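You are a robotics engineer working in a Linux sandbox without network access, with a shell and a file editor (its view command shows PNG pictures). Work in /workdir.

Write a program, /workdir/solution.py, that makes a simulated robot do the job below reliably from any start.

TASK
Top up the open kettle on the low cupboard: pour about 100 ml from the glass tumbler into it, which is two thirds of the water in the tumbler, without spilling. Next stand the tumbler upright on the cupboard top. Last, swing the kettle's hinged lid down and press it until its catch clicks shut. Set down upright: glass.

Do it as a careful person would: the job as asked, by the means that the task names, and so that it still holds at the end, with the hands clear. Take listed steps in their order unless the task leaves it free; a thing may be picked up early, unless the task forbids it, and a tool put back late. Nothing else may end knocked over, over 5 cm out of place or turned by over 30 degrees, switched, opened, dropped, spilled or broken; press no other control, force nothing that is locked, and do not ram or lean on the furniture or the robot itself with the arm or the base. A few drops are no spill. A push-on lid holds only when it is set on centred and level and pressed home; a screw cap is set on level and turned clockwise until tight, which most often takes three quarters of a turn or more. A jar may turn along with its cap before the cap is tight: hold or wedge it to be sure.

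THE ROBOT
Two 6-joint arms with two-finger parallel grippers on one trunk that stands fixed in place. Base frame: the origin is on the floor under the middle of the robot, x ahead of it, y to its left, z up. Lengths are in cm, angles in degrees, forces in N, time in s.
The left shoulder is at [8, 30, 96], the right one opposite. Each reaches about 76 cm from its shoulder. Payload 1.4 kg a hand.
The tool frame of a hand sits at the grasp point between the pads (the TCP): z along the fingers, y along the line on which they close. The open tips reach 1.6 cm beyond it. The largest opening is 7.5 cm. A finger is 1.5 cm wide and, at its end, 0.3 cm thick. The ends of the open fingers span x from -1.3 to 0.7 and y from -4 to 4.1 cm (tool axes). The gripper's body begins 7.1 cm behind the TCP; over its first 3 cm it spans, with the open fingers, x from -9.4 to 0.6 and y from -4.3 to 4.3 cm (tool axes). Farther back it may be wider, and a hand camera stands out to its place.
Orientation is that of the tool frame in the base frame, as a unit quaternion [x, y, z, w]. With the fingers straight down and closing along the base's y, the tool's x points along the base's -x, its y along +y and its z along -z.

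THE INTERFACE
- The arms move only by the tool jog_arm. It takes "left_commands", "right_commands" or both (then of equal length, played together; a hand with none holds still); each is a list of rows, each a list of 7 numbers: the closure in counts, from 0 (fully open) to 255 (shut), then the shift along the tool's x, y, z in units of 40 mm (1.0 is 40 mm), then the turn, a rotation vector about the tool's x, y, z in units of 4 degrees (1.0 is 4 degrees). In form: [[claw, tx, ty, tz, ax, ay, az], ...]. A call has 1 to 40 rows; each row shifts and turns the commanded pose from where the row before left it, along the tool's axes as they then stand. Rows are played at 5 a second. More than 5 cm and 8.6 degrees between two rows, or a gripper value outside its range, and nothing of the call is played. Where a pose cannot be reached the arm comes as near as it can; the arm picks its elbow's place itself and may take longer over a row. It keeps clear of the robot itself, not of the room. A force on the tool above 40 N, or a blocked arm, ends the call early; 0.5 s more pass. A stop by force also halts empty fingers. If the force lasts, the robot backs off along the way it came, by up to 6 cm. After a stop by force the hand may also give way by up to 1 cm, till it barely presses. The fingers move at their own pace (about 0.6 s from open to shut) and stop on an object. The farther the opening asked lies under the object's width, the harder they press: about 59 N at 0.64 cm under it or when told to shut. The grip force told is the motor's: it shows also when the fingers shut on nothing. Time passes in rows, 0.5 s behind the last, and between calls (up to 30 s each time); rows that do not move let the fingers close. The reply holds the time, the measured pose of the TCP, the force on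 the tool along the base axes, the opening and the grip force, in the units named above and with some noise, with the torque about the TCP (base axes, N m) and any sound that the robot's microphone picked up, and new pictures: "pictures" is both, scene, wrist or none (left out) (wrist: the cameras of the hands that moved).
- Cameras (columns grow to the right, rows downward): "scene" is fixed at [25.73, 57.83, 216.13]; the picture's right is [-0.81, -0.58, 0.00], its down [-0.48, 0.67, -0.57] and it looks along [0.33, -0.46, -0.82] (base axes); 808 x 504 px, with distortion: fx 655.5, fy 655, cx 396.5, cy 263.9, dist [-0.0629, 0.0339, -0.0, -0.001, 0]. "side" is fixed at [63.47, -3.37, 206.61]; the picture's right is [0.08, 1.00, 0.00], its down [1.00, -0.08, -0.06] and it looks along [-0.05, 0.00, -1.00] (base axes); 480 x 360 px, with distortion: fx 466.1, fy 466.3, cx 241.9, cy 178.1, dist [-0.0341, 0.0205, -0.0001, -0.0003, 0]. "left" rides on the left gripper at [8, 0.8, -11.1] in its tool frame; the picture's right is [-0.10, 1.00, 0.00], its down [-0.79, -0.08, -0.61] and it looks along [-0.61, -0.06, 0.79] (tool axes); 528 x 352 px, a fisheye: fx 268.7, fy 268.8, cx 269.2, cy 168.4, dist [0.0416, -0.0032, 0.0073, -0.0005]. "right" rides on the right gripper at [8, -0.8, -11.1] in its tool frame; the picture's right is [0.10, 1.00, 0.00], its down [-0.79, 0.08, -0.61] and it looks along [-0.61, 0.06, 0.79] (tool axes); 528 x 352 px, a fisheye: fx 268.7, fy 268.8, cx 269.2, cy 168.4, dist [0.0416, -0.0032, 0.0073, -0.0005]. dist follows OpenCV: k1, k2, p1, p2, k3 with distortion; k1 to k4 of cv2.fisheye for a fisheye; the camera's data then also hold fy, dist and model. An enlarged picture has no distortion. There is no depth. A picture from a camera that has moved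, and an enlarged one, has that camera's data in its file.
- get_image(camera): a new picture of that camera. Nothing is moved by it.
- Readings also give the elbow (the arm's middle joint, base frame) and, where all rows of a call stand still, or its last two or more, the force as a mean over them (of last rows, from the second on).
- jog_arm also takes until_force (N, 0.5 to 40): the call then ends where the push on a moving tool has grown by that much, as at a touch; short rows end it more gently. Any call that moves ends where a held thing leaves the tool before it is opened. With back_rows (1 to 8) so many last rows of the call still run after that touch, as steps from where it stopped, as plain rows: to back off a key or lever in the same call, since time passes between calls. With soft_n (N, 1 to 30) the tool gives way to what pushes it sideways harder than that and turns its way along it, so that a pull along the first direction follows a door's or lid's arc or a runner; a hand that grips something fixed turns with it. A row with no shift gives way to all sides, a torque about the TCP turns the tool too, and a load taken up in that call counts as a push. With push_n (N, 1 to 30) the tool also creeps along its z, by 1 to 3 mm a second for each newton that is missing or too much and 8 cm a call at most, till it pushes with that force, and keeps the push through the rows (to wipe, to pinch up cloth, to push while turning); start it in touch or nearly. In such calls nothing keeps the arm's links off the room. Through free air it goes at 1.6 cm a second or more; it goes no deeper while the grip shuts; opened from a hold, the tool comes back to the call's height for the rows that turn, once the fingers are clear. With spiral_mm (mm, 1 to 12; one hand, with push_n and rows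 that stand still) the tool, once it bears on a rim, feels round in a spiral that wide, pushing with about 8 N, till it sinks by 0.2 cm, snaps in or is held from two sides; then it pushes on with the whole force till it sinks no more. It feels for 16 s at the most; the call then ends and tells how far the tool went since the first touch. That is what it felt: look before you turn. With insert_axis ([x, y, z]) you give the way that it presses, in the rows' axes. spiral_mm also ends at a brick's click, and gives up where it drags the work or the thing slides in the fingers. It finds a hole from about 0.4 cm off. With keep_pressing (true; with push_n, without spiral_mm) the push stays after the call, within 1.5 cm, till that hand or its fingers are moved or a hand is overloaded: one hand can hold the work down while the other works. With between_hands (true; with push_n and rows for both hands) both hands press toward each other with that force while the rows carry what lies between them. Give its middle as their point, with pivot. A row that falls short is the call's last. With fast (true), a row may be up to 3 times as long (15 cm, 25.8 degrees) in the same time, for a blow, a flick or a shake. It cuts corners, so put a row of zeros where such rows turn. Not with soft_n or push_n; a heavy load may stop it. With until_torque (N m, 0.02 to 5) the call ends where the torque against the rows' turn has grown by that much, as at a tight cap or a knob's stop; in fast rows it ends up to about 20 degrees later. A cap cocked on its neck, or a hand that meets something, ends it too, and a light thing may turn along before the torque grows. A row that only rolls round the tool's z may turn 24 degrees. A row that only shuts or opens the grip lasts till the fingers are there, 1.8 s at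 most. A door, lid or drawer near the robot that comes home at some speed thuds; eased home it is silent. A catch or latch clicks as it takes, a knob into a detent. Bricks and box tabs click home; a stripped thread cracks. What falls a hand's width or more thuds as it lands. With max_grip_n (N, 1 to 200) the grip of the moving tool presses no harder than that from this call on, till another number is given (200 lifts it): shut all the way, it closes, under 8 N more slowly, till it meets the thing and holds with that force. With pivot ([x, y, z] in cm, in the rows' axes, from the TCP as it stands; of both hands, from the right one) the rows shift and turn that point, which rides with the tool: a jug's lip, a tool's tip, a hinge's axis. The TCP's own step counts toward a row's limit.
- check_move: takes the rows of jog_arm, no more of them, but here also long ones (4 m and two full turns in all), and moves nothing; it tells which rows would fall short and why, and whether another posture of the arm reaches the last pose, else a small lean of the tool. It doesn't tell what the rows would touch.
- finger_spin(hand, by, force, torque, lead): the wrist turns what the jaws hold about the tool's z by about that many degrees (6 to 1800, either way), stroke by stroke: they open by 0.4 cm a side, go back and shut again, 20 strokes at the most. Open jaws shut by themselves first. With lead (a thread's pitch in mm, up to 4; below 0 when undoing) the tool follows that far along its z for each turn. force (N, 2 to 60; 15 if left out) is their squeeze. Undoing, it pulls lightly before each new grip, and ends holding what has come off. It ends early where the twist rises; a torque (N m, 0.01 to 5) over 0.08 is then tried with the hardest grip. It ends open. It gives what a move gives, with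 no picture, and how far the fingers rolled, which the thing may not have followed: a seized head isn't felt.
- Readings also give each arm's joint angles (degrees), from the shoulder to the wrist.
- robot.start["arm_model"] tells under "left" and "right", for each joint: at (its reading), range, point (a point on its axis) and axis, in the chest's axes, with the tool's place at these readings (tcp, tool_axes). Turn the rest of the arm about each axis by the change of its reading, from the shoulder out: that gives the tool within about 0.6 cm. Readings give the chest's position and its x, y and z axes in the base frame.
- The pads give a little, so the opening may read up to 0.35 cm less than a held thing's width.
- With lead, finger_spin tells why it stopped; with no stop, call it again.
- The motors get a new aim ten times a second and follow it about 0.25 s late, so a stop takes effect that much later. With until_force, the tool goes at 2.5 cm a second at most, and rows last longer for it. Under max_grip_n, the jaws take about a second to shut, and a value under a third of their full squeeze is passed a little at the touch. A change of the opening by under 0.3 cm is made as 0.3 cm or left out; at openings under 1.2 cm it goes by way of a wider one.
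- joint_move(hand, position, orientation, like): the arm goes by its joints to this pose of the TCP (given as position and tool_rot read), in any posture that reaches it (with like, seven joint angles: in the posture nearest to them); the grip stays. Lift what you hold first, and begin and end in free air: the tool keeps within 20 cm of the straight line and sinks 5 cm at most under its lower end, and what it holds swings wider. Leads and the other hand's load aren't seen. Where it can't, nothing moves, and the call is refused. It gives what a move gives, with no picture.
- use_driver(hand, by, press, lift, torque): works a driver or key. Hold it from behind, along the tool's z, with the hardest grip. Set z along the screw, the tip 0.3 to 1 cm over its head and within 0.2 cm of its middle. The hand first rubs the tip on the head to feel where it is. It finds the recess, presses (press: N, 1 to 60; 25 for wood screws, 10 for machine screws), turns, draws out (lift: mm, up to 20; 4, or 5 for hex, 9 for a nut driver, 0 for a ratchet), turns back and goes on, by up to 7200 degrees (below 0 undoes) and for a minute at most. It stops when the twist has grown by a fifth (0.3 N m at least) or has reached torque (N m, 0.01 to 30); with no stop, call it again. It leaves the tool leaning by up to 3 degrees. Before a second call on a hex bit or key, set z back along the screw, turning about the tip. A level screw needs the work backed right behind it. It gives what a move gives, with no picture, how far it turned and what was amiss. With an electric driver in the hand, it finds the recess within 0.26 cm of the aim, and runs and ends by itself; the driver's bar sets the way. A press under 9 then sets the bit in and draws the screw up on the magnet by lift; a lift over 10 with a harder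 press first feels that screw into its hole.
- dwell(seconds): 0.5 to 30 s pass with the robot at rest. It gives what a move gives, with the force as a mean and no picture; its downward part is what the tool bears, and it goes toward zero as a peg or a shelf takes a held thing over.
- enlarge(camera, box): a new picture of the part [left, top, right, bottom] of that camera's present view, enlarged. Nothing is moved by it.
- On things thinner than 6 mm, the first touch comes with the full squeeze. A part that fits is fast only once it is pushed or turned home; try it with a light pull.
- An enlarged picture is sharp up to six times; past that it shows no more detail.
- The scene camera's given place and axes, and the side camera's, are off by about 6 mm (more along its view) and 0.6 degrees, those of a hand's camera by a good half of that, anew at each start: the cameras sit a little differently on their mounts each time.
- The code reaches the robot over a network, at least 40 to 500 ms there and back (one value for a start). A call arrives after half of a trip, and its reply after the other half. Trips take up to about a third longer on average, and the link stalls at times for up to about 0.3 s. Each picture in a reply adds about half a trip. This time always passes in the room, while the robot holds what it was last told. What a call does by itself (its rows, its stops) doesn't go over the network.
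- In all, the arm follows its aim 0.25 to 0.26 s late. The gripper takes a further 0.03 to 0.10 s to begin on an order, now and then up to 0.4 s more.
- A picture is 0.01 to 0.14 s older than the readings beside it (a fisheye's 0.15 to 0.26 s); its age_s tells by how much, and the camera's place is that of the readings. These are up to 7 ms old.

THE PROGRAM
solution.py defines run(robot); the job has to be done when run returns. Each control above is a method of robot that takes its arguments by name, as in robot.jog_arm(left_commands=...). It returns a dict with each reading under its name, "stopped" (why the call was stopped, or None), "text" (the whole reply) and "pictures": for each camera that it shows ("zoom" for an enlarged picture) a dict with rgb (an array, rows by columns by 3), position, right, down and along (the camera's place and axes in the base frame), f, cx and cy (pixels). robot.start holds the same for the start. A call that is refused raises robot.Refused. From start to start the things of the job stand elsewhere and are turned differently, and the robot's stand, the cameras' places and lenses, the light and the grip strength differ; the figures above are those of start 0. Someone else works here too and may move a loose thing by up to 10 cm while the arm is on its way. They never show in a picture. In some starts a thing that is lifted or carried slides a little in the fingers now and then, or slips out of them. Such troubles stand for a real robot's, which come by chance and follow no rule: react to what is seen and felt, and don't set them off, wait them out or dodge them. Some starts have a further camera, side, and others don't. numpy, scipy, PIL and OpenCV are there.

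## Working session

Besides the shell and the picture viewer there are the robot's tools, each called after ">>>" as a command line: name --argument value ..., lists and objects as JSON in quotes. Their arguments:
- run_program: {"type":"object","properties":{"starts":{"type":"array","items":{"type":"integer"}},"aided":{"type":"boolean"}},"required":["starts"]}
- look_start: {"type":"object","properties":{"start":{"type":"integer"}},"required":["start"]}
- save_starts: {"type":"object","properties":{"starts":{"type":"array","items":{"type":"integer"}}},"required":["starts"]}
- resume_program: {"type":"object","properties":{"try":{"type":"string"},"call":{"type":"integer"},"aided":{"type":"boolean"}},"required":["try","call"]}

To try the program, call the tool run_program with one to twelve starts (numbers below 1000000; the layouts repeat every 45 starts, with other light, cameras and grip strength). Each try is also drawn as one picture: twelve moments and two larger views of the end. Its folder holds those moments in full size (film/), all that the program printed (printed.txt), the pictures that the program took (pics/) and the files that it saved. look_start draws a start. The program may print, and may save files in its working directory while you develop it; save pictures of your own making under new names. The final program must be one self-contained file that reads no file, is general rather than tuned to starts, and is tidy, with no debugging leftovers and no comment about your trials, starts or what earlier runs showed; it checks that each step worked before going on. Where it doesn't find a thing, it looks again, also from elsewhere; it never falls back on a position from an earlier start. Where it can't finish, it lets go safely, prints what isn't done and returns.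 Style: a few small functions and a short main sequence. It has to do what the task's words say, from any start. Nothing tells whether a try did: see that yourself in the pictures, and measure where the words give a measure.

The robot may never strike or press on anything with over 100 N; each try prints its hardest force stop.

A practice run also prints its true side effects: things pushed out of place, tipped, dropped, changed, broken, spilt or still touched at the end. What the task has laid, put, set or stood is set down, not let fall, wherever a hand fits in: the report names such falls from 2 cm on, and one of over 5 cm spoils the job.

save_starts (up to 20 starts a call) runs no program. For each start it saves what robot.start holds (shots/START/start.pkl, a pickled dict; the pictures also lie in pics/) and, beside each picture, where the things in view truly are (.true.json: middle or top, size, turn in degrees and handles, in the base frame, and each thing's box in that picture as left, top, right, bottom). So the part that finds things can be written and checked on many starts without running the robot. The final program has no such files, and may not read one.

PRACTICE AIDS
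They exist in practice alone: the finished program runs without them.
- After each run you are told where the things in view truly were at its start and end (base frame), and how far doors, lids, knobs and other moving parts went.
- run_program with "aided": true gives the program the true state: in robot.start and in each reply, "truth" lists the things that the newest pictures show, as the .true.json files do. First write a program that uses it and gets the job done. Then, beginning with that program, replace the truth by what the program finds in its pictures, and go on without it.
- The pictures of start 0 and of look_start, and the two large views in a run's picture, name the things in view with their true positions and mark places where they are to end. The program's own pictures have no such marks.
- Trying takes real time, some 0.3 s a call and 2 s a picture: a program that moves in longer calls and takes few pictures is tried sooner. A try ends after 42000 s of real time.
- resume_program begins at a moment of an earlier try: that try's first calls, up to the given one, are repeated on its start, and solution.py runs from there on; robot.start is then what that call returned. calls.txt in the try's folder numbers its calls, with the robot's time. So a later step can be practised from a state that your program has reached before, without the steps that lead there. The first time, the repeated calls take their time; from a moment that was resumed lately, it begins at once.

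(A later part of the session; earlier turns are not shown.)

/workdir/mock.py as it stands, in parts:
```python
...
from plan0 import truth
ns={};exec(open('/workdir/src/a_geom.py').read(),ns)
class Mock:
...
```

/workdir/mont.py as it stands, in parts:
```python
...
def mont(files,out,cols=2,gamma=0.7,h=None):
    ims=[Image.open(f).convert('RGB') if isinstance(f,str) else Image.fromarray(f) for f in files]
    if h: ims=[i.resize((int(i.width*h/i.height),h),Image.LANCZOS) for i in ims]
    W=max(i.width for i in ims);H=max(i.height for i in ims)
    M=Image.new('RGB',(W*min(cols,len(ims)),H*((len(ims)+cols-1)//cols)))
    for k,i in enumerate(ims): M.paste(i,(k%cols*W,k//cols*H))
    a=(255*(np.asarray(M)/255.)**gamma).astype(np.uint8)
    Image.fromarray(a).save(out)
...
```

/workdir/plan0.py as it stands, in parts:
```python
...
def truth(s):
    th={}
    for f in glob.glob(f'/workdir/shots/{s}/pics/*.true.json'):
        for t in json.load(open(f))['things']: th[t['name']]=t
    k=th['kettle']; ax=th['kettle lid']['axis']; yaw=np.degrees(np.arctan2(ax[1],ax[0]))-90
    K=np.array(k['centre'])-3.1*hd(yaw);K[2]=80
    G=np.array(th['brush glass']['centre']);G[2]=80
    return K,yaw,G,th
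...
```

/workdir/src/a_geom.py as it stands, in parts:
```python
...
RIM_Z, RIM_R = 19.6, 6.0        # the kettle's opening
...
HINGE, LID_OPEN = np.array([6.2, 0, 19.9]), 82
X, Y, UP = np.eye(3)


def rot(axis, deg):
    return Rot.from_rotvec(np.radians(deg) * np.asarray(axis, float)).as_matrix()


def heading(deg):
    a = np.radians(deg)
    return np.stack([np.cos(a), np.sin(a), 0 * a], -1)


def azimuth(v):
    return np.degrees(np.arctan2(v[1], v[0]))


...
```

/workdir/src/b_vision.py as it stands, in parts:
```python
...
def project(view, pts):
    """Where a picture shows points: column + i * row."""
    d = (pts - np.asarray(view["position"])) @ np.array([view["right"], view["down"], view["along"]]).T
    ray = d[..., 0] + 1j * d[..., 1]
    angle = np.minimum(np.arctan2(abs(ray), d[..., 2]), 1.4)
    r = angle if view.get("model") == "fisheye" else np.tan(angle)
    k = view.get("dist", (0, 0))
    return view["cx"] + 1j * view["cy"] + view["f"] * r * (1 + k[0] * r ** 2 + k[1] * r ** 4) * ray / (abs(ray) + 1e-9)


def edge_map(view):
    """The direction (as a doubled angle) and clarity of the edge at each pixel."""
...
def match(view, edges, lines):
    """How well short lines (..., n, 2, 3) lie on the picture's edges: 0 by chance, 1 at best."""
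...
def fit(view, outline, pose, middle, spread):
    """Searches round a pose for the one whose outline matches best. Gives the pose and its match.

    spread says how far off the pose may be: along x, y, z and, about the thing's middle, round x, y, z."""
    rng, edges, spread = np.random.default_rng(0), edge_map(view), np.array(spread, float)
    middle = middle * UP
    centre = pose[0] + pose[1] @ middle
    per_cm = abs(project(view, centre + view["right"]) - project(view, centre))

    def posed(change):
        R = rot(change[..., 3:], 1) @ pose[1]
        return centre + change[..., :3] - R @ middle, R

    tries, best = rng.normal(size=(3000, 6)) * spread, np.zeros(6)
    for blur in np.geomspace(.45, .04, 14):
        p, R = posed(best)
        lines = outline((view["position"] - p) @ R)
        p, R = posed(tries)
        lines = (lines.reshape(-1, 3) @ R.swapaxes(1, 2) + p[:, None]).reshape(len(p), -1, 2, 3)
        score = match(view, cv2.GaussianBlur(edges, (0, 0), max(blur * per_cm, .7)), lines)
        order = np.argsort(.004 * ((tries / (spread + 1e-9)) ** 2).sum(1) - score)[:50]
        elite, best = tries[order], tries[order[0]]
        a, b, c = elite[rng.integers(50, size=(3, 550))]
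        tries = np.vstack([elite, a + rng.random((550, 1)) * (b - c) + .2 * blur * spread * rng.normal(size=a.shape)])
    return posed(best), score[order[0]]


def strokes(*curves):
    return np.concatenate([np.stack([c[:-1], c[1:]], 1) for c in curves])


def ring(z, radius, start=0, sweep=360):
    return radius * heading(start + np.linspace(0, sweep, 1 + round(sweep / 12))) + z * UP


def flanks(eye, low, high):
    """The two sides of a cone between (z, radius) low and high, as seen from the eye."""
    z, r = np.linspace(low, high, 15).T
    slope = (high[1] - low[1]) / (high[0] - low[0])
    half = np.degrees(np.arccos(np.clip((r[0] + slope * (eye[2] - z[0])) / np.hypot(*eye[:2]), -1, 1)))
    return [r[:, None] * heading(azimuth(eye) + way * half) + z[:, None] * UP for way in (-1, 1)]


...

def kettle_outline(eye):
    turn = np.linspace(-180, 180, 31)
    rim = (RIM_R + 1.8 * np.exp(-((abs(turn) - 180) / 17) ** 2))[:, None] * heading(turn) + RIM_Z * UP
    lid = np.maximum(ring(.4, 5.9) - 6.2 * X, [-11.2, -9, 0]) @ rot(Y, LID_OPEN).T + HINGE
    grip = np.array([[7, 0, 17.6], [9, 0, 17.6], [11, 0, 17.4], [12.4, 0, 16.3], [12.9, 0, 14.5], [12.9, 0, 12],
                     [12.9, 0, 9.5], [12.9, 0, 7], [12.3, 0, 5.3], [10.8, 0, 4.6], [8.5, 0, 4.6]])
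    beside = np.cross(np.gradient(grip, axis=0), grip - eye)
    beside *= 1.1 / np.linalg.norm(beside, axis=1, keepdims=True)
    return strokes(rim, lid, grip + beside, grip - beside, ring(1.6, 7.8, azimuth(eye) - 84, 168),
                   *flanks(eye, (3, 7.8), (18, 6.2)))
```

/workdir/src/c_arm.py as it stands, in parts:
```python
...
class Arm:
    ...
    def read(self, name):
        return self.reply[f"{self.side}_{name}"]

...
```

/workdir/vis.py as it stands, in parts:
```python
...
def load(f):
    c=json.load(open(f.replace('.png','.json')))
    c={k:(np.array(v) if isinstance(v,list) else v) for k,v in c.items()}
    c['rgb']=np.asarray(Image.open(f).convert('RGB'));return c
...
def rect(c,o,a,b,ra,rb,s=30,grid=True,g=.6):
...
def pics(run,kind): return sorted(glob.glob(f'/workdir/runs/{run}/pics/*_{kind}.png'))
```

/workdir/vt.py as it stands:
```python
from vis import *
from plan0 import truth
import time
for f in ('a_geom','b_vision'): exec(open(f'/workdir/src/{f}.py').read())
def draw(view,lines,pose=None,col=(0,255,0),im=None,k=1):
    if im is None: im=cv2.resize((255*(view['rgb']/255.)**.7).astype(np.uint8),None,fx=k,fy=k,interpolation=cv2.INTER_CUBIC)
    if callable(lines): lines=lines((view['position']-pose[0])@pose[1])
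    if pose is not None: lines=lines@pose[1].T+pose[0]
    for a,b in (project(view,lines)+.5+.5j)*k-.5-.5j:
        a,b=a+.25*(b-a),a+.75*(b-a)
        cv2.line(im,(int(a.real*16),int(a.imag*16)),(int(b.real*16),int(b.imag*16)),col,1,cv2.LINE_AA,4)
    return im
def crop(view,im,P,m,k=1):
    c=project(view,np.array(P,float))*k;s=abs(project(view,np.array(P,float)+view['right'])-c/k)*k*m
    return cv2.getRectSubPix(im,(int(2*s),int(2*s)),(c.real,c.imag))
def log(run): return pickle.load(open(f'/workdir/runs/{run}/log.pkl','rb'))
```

View /workdir/pics/m.png

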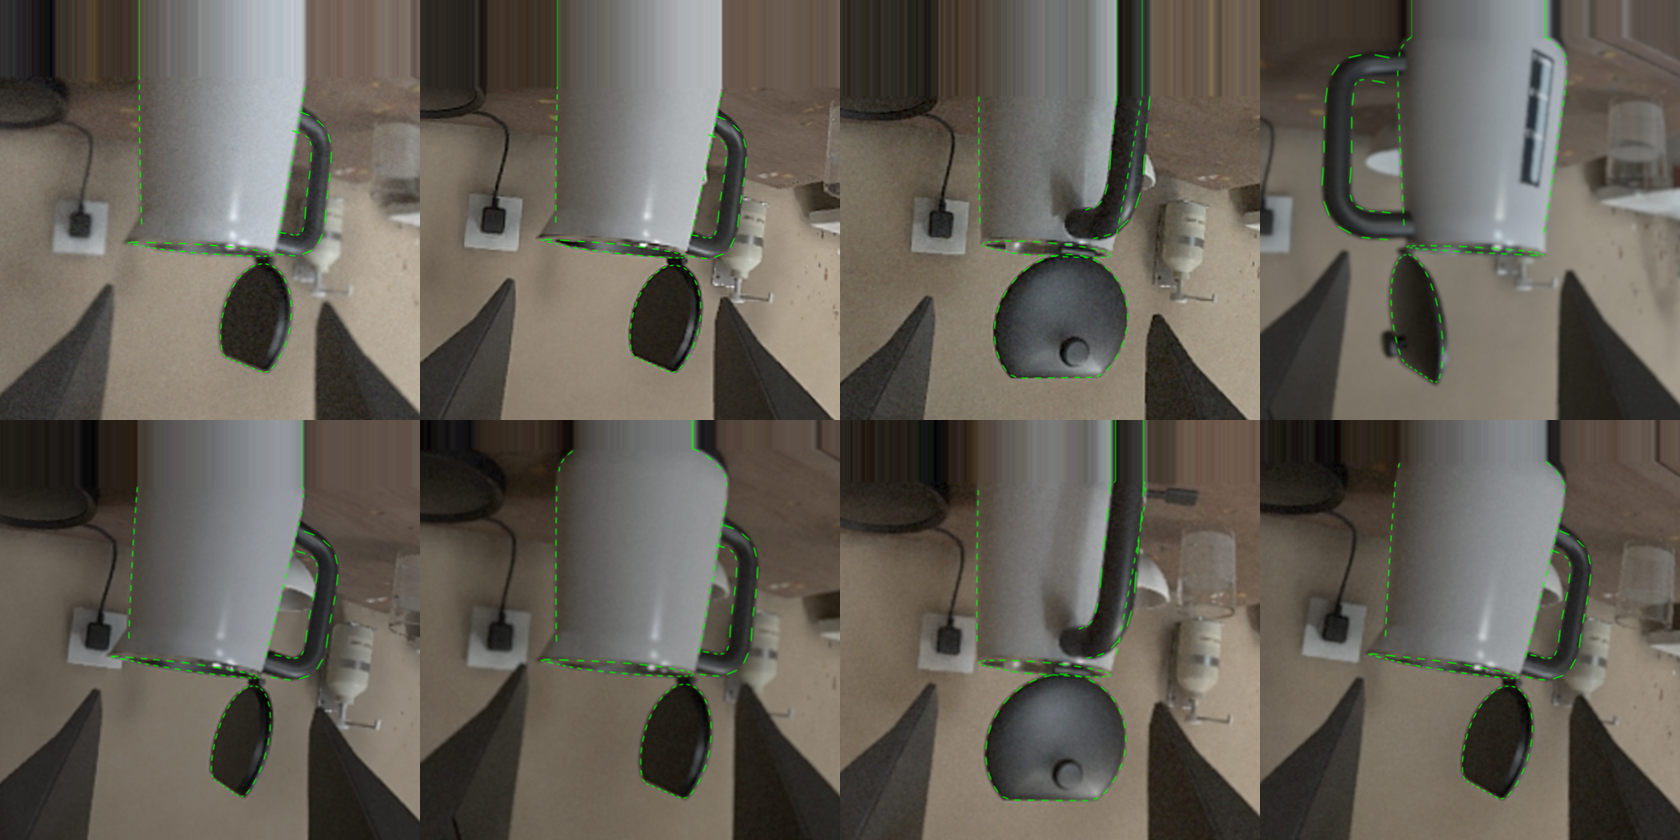

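```bash
cd /workdir; python3 - <<'E'
s=open('/workdir/src/b_vision.py').read()
a=s.index('def kettle_outline')
s=s[:a]+'''def kettle_outline(eye):
    turn = np.linspace(-180, 180, 31)
    rim = (RIM_R + 1.8 * np.exp(-((abs(turn) - 180) / 17) ** 2))[:, None] * heading(turn) + RIM_Z * UP
    lid = np.maximum(ring(.1, 5.9) - 6.3 * X, [-10.6, -9, 0]) @ rot(Y, LID_OPEN).T + HINGE
    grip = np.array([[7.5, 9, 10.2, 11.8, 12.5, 12.6, 12.7, 12.8, 12.9, 12.3, 10.9, 8.5], [0] * 12,
                     [18.1, 18.1, 18.1, 17.4, 15.7, 13, 11, 9, 6.6, 5.3, 4.7, 4.7]]).T
    beside = np.cross(np.gradient(grip, axis=0), grip - eye)
    beside *= 1.1 / np.linalg.norm(beside, axis=1, keepdims=True)
    return strokes(rim, lid, grip + beside, grip - beside, ring(1.75, 7.85, azimuth(eye) - 84, 168),
                   *flanks(eye, (3, 7.85), (18, 6.2)))


def cupboard_outline(eye):
    """The top with the doors' upper edges, from the middle of its front edge."""
    corners = np.array([[0, -39.5, 0], [0, 39.5, 0], [39, 39.5, 0], [39, -39.5, 0], [0, -39.5, 0],
                        [-DOOR, -39.5, 0], [-DOOR, 39.5, 0]])
    return strokes(*np.linspace(corners[:-1], corners[1:], 25, axis=1)[[0, 1, 2, 3, 5]])
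'''
s=s.replace("tries, best = rng.normal(size=(3000, 6)) * spread, np.zeros(6)","tries, best = rng.uniform(-spread, spread, (3000, 6)), np.zeros(6)")
s=s.replace("np.argsort(.004 *","np.argsort(.015 *").replace(".2 * blur * spread * rng.normal(size=a.shape)",".3 * blur * np.minimum(spread, 4) * rng.uniform(-1, 1, a.shape)")
open('/workdir/src/b_vision.py','w').write(s)
s=open('/workdir/src/a_geom.py').read()
s=s.replace("X, Y, UP = np.eye(3)\n","DOOR = 2.0\nX, Y, UP = np.eye(3)\n")
open('/workdir/src/a_geom.py','w').write(s)
E
cat > t1.py <<'E'
from vt import *
import sys
from multiprocessing import Pool
def one(s):
    K,yaw,G,th=truth(s);v=pickle.load(open(f'shots/{s}/start.pkl','rb'))['pictures']['scene'];t=time.time()
    C=np.array(th['kettle base']['centre'])+[-3.2-19.5,25.2,0] if 'kettle base' in th else np.array(th['low cupboard top']['top'])-[19.5,0,0]
    ks=sorted([fit(v,kettle_outline,(np.array([66,-8,80.]),rot(UP,y)),14,[17,22,0,0,0,15]) for y in range(0,360,30)],key=lambda r:-r[1])
    gs=sorted([fit(v,glass_outline,(np.array([x,y,80.]),np.eye(3)),5,[10,10,0,0,0,0]) for x in (56,74) for y in (-8,10,28)],key=lambda r:-r[1])
    c,cs=fit(v,cupboard_outline,(np.array([55,-5,80.]),np.eye(3)),0,[12,14,0,0,0,2])
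    (k,sk),(g,sg)=ks[0],gs[0]
    o=lambda L,b:next((round(float(r[1]),2) for r in L if np.linalg.norm(r[0][0]-b[0])>2 or abs(r[0][1]-b[1]).max()>.3),0)
    return f"{s} K{(k[0]-K)[:2].round(1)} {(azimuth(k[1][:,0])-yaw+180)%360-180:.0f} {sk:.2f}/{o(ks,k)} G{(g[0]-G)[:2].round(1)} {sg:.2f}/{o(gs,g)} C{(c[0]-C)[:2].round(1)} {cs:.2f} t{time.time()-t:.0f} | e{C[0]:.0f} cy{C[1]:.0f} K{K[:2].round()} y{yaw:.0f}"
cv2.setNumThreads(1)
print('\n'.join(Pool(2).map(one,range(35))))
E
OMP_NUM_THREADS=1 python3 t1.py
```

```text
0 K[-1.6  2. ] 1 0.71/0.52 G[-1.8  1.8] 0.63/0.4 C[-1.9  2.1] 0.65 t4 | e55 cy-10 K[ 67. -15.] y90
1 K[-0.5  0.1] -2 0.55/0.43 G[-0.2  0.8] 0.41/0.3 C[-0.7  1.6] 0.30 t4 | e55 cy-10 K[ 62. -12.] y83
2 K[-0.2 -0.1] 1 0.62/0.57 G[-0.1 -0.2] 0.61/0.42 C[-0.5 -0.7] 0.47 t4 | e55 cy-5 K[65. -2.] y-88
3 K[-1.3 -0.8] -1 0.62/0.49 G[-1.3 -0.5] 0.53/0.41 C[-1.4 -1. ] 0.32 t4 | e50 cy-5 K[ 61. -11.] y88
4 K[ 0.9 -0.9] -1 0.43/0.3 G[ -3.1 -28. ] 0.32/0.27 C[ 0.4 -1.2] 0.24 t4 | e50 cy-10 K[ 60. -12.] y83
5 K[1.  0.1] 1 0.71/0.54 G[0.8 0.5] 0.75/0.46 C[0.6 1.1] 0.55 t4 | e55 cy-5 K[ 67. -10.] y90
6 K[0.3 1.6] 2 0.54/0.36 G[-0.1  2. ] 0.49/0.45 C[1.7 2.5] 0.30 t4 | e50 cy-5 K[ 61. -11.] y-183
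7 K[-1.5 -0.8] -0 0.66/0.52 G[-1.4 -0.6] 0.61/0.39 C[-2. -0.] 0.39 t4 | e60 cy-10 K[67. -3.] y-94
8 K[-1.1  1.2] 1 0.61/0.43 G[-1.   0.9] 0.60/0.44 C[-1.3  1.4] 0.48 t4 | e60 cy-5 K[70. -8.] y88
9 K[-0.4 -0.7] -1 0.57/0.46 G[ 0.1 -0.2] 0.57/0.4 C[-0.5 -0.2] 0.45 t4 | e50 cy-5 K[58. -7.] y74
10 K[ 0.7 -0.9] 0 0.65/0.46 G[  4.9 -40.1] 0.39/0.32 C[2.3 6.2] 0.37 t4 | e50 cy0 K[62. -5.] y90
11 K[1.4 0.1] -1 0.66/0.45 G[1.9 0.8] 0.51/0.43 C[3.2 1.4] 0.42 t4 | e55 cy-10 K[ 67. -15.] y90
12 K[-0.9 -2. ] 1 0.54/0.45 G[-1.  -2.1] 0.47/0.42 C[-0.9 -1.9] 0.40 t5 | e50 cy-10 K[ 62. -15.] y90
13 K[ 0.1 -0.6] -1 0.43/0.3 G[ 6.1 -3.6] 0.35/0.3 C[-0.1 -0.6] 0.33 t4 | e55 cy-10 K[ 67. -15.] y90
14 K[ 3.  -1.2] 2 0.61/0.44 G[ 2.6 -0.7] 0.49/0.41 C[ 4.5 -0. ] 0.46 t5 | e60 cy0 K[72. -5.] y90
15 K[-0.9 -0.2] -1 0.62/0.45 G[-0.5  0.4] 0.49/0.31 C[-0.8  0.7] 0.35 t4 | e55 cy-10 K[ 67. -15.] y90
16 K[-0.6 -0.2] -1 0.60/0.41 G[-0.6  0.1] 0.52/0.32 C[-1.   9.3] 0.46 t4 | e60 cy-5 K[ 72. -10.] y90
17 K[ 0.4 -0.4] -1 0.58/0.43 G[0.8 0.1] 0.46/0.39 C[ 2.4 -0.2] 0.35 t4 | e55 cy-10 K[ 67. -15.] y90
18 K[-0.7 -0.8] -0 0.63/0.46 G[-0.5 -0.5] 0.51/0.34 C[ 0.9 -0.6] 0.38 t5 | e55 cy-10 K[ 67. -15.] y90
19 K[ 1.  -0.8] -1 0.59/0.4 G[ 1.1 -0.5] 0.58/0.35 C[2.2 2.8] 0.31 t4 | e55 cy-5 K[ 67. -12.] y-182
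20 K[0.1 0.7] -1 0.63/0.49 G[-30.8   6.4] 0.39/0.38 C[1.1 2.2] 0.30 t4 | e60 cy-10 K[ 71. -14.] y-267
21 K[ 0.7 -0.6] 0 0.73/0.55 G[ 0.6 -0.2] 0.69/0.43 C[2.2 0.8] 0.50 t5 | e50 cy-10 K[ 62. -15.] y90
22 K[1.3 1.4] -2 0.62/0.47 G[ 3.6 -9.8] 0.49/0.39 C[3.  1.3] 0.35 t5 | e55 cy-5 K[64. -3.] y-79
23 K[-1.2  1. ] -0 0.60/0.45 G[  1.2 -22.9] 0.59/0.54 C[-1.5  1.2] 0.57 t5 | e55 cy-10 K[ 67. -15.] y90
24 K[-1.1 -2.3] 1 0.65/0.41 G[-1.2 -2.2] 0.65/0.41 C[-1.3 -1.1] 0.51 t4 | e60 cy0 K[67. -3.] y85
25 K[ 0.  -0.2] 0 0.61/0.38 G[14.2 -7.5] 0.54/0.44 C[-0.2  8.6] 0.45 t5 | e55 cy-5 K[ 67. -10.] y90
26 K[-0.3 -1.8] 1 0.63/0.46 G[-0.2 -1.7] 0.43/0.33 C[-0.3 -1.1] 0.51 t4 | e60 cy-5 K[ 72. -10.] y90
27 K[-0.2  0.6] -2 0.63/0.48 G[0.5 1.4] 0.49/0.38 C[0.1 1. ] 0.36 t5 | e50 cy0 K[62. -5.] y90
28 K[-0.8 -1. ] -1 0.53/0.33 G[-0.9 -1.1] 0.55/0.43 C[-1.  -1.1] 0.45 t5 | e55 cy0 K[63. -6.] y83
29 K[-1.6 -1.6] 0 0.59/0.46 G[-1.8 -1.5] 0.47/0.39 C[-1.8 -1.6] 0.35 t5 | e50 cy0 K[60. -5.] y-257
30 K[-1.4 -0.4] 1 0.48/0.29 G[-1.4 -0.2] 0.59/0.37 C[-1.5 -0.3] 0.36 t5 | e55 cy-10 K[ 67. -15.] y90
31 K[-0.8 -0.3] -0 0.58/0.47 G[-0.7  0.2] 0.41/0.33 C[-0.7 -0.1] 0.40 t4 | e60 cy-5 K[ 72. -10.] y90
32 K[ 0.6 -0.2] 2 0.63/0.45 G[ 0.6 -0.1] 0.36/0.33 C[0.6 0.2] 0.42 t5 | e55 cy0 K[67. -5.] y90
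33 K[-0.3 -0.6] -0 0.68/0.48 G[ 13.3 -34.7] 0.49/0.38 C[1.5 0.5] 0.40 t4 | e50 cy0 K[62. -5.] y90
34 K[ 0.2 -0.6] -2 0.54/0.45 G[ 0.4 -0.5] 0.48/0.37 C[ 0.2 -0.4] 0.41 t4 | e50 cy-5 K[ 62. -10.] y90
```

```bash
cd /workdir; python3 -c "
from vt import *
ims=[]
for s in (14,19):
    K,yaw,G,th=truth(s);v=load(pics(f'010_start{s}','zoom')[0])
    C=np.array(th['kettle base']['centre'])+[-3.2-19.5,25.2,0];C[2]=80
    k,sc=fit(v,kettle_outline,(K,rot(UP,yaw)),14,[4,4,0,0,0,5]);C+=k[0]-K
    ims.append(rect(v,C*[1,1,0]+[-6.3,0,0],Y,UP,(-9,12),(60,80),22))
    ims.append(rect(v,C,Y,X,(0,21),(-10,10),22))
mont(ims,'pics/m.png',4,1)
"
```

```text
(no output)
```

View /workdir/pics/m.png

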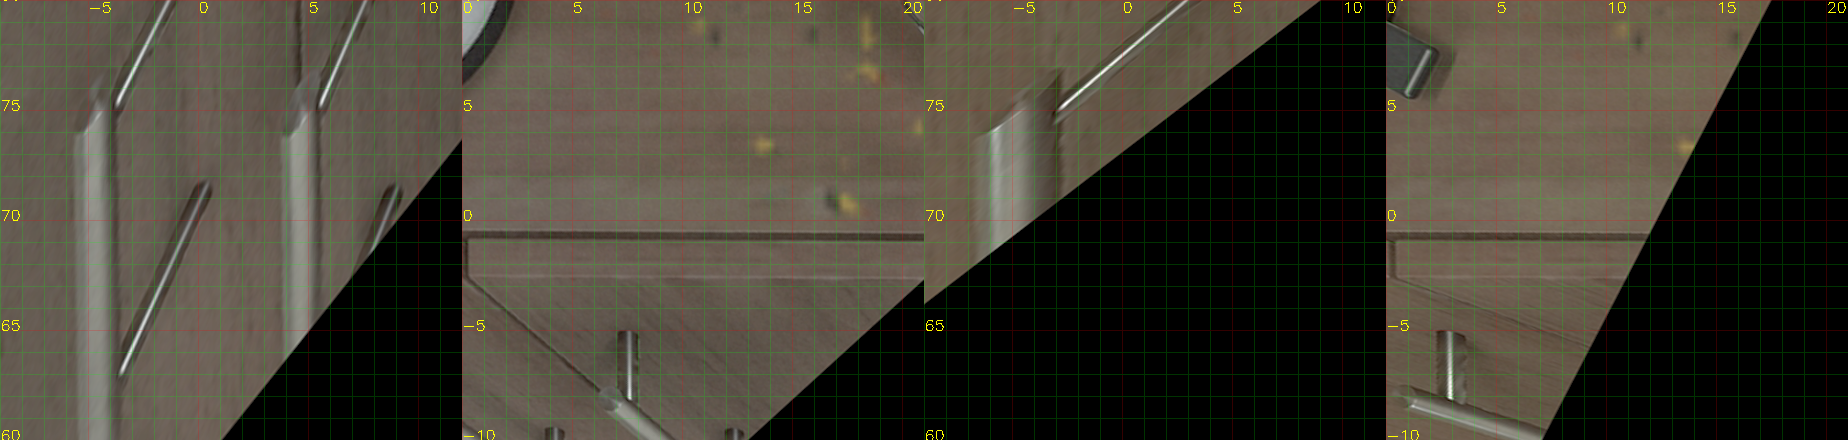

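```bash
cd /workdir
cat > tune2.py <<'E'
from vt import *
P=dict(rr=3.34,fr=3.05,r0=3.05,r10=3.42,fz=1.,b0=2.87,b1=3.22)
def go(P,lev):
  def f(eye):
    near = azimuth(eye) - 72, 144
    return strokes(ring(10, P['rr']), ring(0, P['fr'], *near), ring(P['fz'], P['b0'], *near),ring(lev,np.interp(lev,[1,10],[P['b0'],P['b1']])),*flanks(eye, (0, P['r0']), (10, P['r10'])))
  return f
D=[]
for r in sorted(glob.glob('runs/010_*')):
    s=int(r.split('start')[1]);K,yaw,G,th=truth(s);v=load(pics(r[5:],'zoom')[1]);e=edge_map(v)
    D.append([v,cv2.GaussianBlur(e,(0,0),.8),(G,np.eye(3)),5.6,s])
def sc(d,P,lev=None):
    v,e,p,l,_=d;return match(v,e,go(P,lev or l)((v['position']-p[0])@p[1])@p[1].T+p[0])
for it in range(4):
    for d in D:
        d[2],_=fit(d[0],go(P,d[3]),d[2],5,[3,3,0,0,0,0] if it==0 else [.5,.5,.5,.5,.5,0])
        c=np.arange(4,8,.02);d[3]=c[np.argmax([sc(d,P,l) for l in c])]
    for k in P:
        c=[P[k]+.02*j for j in range(-8,9)];P[k]=round(c[np.argmax([sum(sc(d,{**P,k:x}) for d in D) for x in c])],2)
print(P,[(d[4],round(d[3],2)) for d in D])
ims=[crop(d[0],draw(d[0],go(P,d[3]),d[2],k=2),d[2][0]+5*UP,7,2) for d in D[:4]]
for k in (2,3):
  for d in D:
    s=d[4];K,yaw,G,th=truth(s);v=load(pics(f'010_start{s}','zoom')[k])
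    g,sg=fit(v,go(P,d[3]),(G,np.eye(3)),5,[4,4,3,6,6,0])
    print(s,k,(g[0]+5*g[1][:,2]-G-5*UP).round(2),np.degrees(g[1][:2,2]).round(1),round(sg,2))
    ims.append(crop(v,draw(v,go(P,d[3]),g,k=2),g[0]+5*UP,8,2))
mont(ims,'pics/m.png',7,1,300)
E
python3 tune2.py
```

```text
{'rr': 3.36, 'fr': 2.99, 'r0': 3.03, 'r10': 3.46, 'fz': 1.04, 'b0': 2.95, 'b1': 3.22} [(1, np.float64(6.48)), (13, np.float64(6.54)), (14, np.float64(6.3)), (19, np.float64(6.46)), (25, np.float64(6.38)), (4, np.float64(6.58)), (6, np.float64(6.5)), (7, np.float64(6.9))]
1 2 [ 0.33 -0.69  1.49] [-2.3  0.1] 0.56
13 2 [ 0.07 -0.22  1.85] [-1.7  0.6] 0.55
14 2 [ 0.36 -0.41 -0.39] [ 0.5 -0.6] 0.38
19 2 [ 0.23  0.4  -0.1 ] [ 1.  -0.2] 0.64
25 2 [-0.53 -0.08 -0.45] [ 0.9 -0.2] 0.53
4 2 [ 0.28  0.63 -1.67] [ 2.1 -2.1] 0.51
6 2 [-0.09  0.1  -2.2 ] [4.5 1.2] 0.45
7 2 [ 0.98 -0.37  0.7 ] [0.6 3.4] 0.38
1 3 [-0.13 -0.57  1.44] [-2.3  0.3] 0.43
13 3 [-0.46 -0.32  1.65] [-2.   1.1] 0.43
14 3 [ 0.59 -0.6  -0.15] [-0.6  0.6] 0.32
19 3 [-0.18  0.06  0.05] [0.6 1. ] 0.49
25 3 [-0.25 -0.05 -0.54] [ 2.8 -1.6] 0.53
4 3 [ 0.92 -0.08 -1.33] [-0.9 -0. ] 0.41
6 3 [ 0.74  0.24 -1.9 ] [4.1 1.4] 0.44
7 3 [0.29 0.02 0.83] [-1.4  3. ] 0.36
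```

View /workdir/pics/m.png

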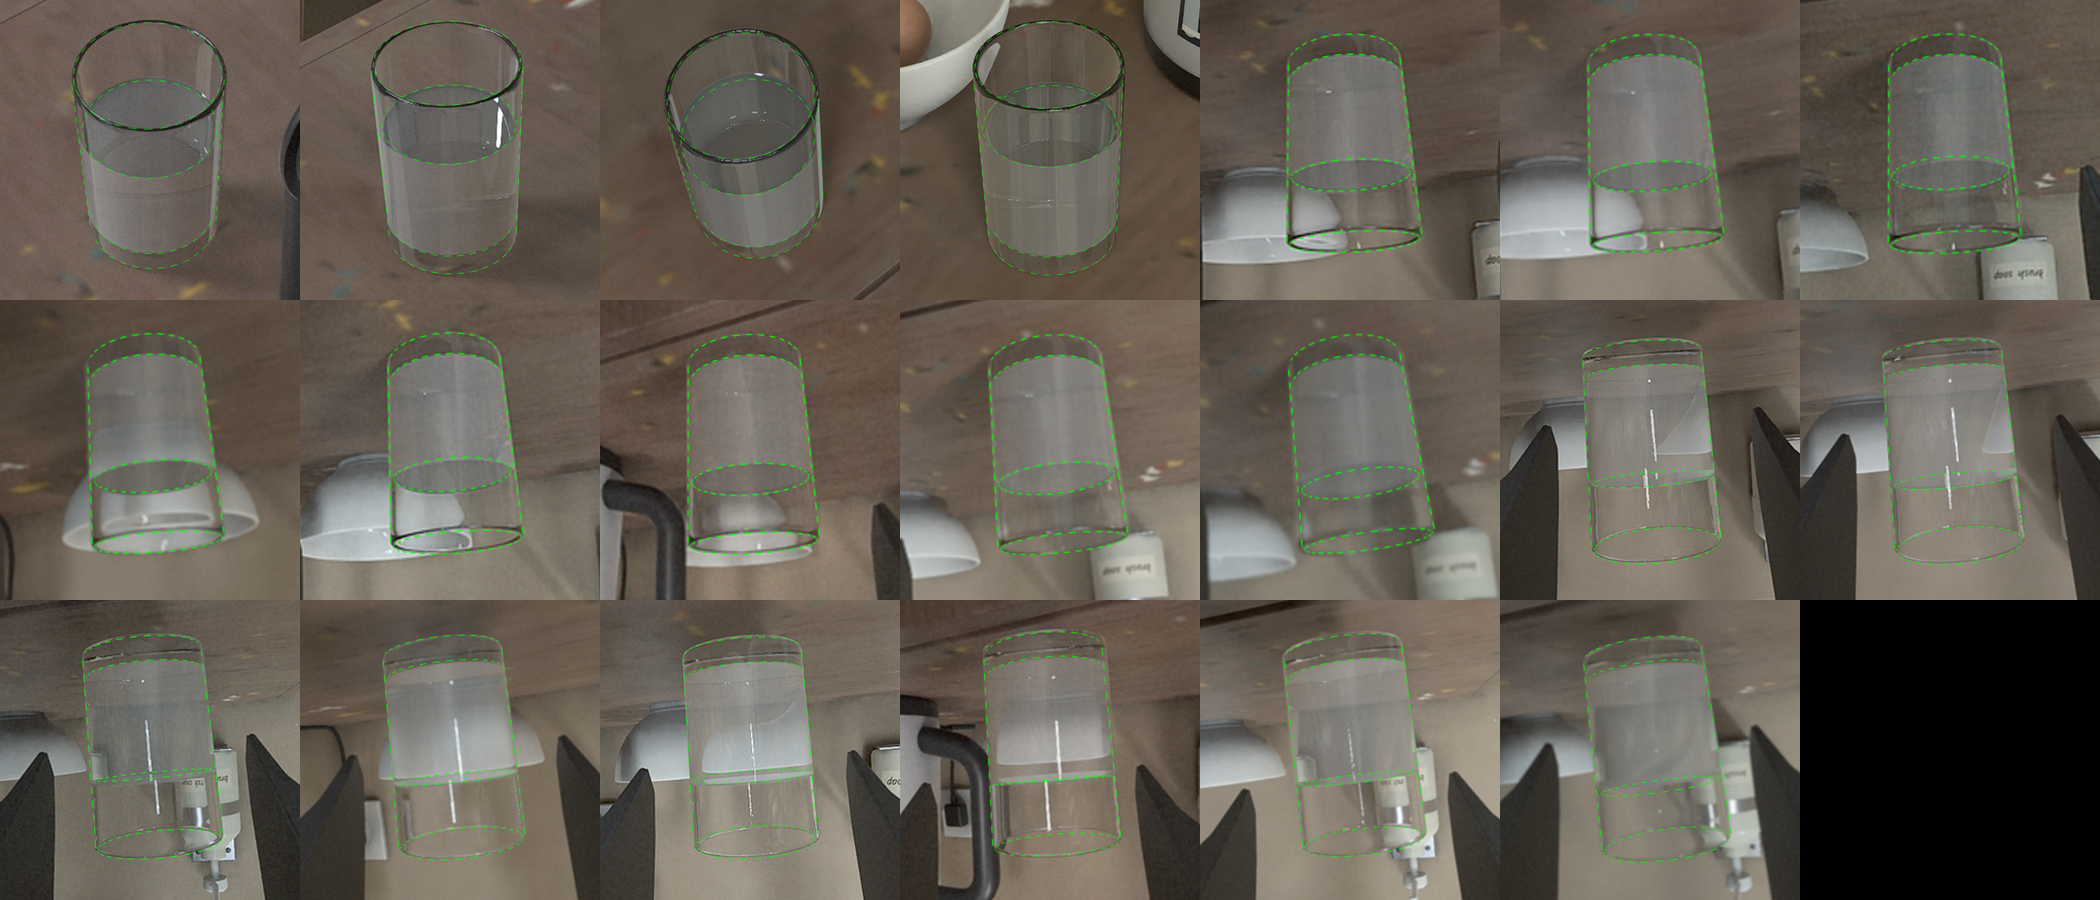

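```bash
cd /workdir; cat > tune3.py <<'E'
from vt import *
P=dict(ax=-.7,az=1.2,ay=3.75,bx=-5.5,bz=-3.5,by=3.75,cx=.7,cy=4.1,cz=1.,dy=4.9,dz=-2.,ey=6.5,ez=-5.)
def fo(P):
    a=np.linspace([P['ax'],P['ay'],P['az']],[P['bx'],P['by'],P['bz']],12)
    b=np.linspace([P['cx'],P['cy'],P['cz']],[P['cx'],P['dy'],P['dz']],8)
    c=np.linspace([P['cx'],P['dy'],P['dz']],[P['cx'],P['ey'],P['ez']],8)
    L=strokes(a,b,c);L=np.vstack([L,L*[1,-1,1]])
    return lambda eye:L
def tool(v,side):
    s=1 if side=='left' else -1
    r=np.array([-.1*s,1,0]);a=np.array([-.61,-.06*s,.79]);r/=np.linalg.norm(r);a-=r*(a@r);a/=np.linalg.norm(a)
    R=np.array([v['right'],v['down'],v['along']]).T@np.array([r,np.cross(a,r),a])
    return v['position']-R@[8,.8*s,-11.1],R
D=[]
for r in sorted(glob.glob('runs/010_*')):
    for f,side in ((pics(r[5:],'zoom')[2],'left'),(pics(r[5:],'zoom')[3],'left'),(pics(r[5:],'right')[1],'right')):
        v=load(f);t=tool(v,side);D.append([v,cv2.GaussianBlur(edge_map(v),(0,0),1.5),t,t,side])
tot=lambda P:np.mean([match(v,e,fo(P)(0)@p[1].T+p[0]) for v,e,p,_,_ in D])
for it in range(4):
    for d in D: d[2],_=fit(d[0],fo(P),d[3],0,[1,1,1,0,0,0])
    for rep in range(2):
      for k in ('ax','bx','cy','dy','ey','dz'):
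        c=[P[k]+.04*j for j in range(-12,13)];P[k]=round(c[np.argmax([tot({**P,k:x}) for x in c])],2)
    print(round(tot(P),3),P)
O=np.array([(d[2][0]-d[3][0])@d[3][1] for d in D]);print(O.round(2).reshape(8,9),O.mean(0))
mont([draw(d[0],fo(P),d[2]) for d in D[:6]],'pics/m.png',3,1,400)
E
python3 tune3.py
```

```text
0.705 {'ax': -0.86, 'az': 1.2, 'ay': 3.75, 'bx': -4.54, 'bz': -3.5, 'by': 3.75, 'cx': 0.7, 'cy': 4.1, 'cz': 1.0, 'dy': 4.9, 'dz': -1.8, 'ey': 6.3, 'ez': -5.0}
0.751 {'ax': -1.02, 'az': 1.2, 'ay': 3.75, 'bx': -4.18, 'bz': -3.5, 'by': 3.75, 'cx': 0.7, 'cy': 4.1, 'cz': 1.0, 'dy': 4.9, 'dz': -1.8, 'ey': 6.3, 'ez': -5.0}
0.762 {'ax': -1.02, 'az': 1.2, 'ay': 3.75, 'bx': -4.1, 'bz': -3.5, 'by': 3.75, 'cx': 0.7, 'cy': 4.1, 'cz': 1.0, 'dy': 4.9, 'dz': -1.8, 'ey': 6.3, 'ez': -5.0}
0.764 {'ax': -1.02, 'az': 1.2, 'ay': 3.75, 'bx': -4.02, 'bz': -3.5, 'by': 3.75, 'cx': 0.7, 'cy': 4.1, 'cz': 1.0, 'dy': 4.9, 'dz': -1.8, 'ey': 6.3, 'ez': -5.0}
[[-0.26 -0.11 -0.09 -0.26 -0.12 -0.14 -0.37  0.1  -0.62]
 [-0.21 -0.02 -0.76 -0.24 -0.02 -0.69 -0.05 -0.05 -0.48]
 [-0.18 -0.43  0.26 -0.17 -0.42  0.23 -0.55 -0.09  0.24]
 [ 0.08  0.33 -0.42  0.1   0.34 -0.44  0.11 -0.14 -0.65]
 [ 0.08 -0.07 -0.54  0.1  -0.07 -0.63 -0.56  0.37 -0.25]
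 [-0.31 -0.25 -0.28 -0.32 -0.25 -0.27 -0.07 -0.15  0.3 ]
 [-0.33  0.19 -0.2  -0.31  0.19 -0.24  0.22 -0.2  -1.26]
 [-0.47  0.03 -0.16 -0.48  0.03 -0.12 -0.39 -0.46 -0.43]] [-0.20161049 -0.05323304 -0.31850903]
```

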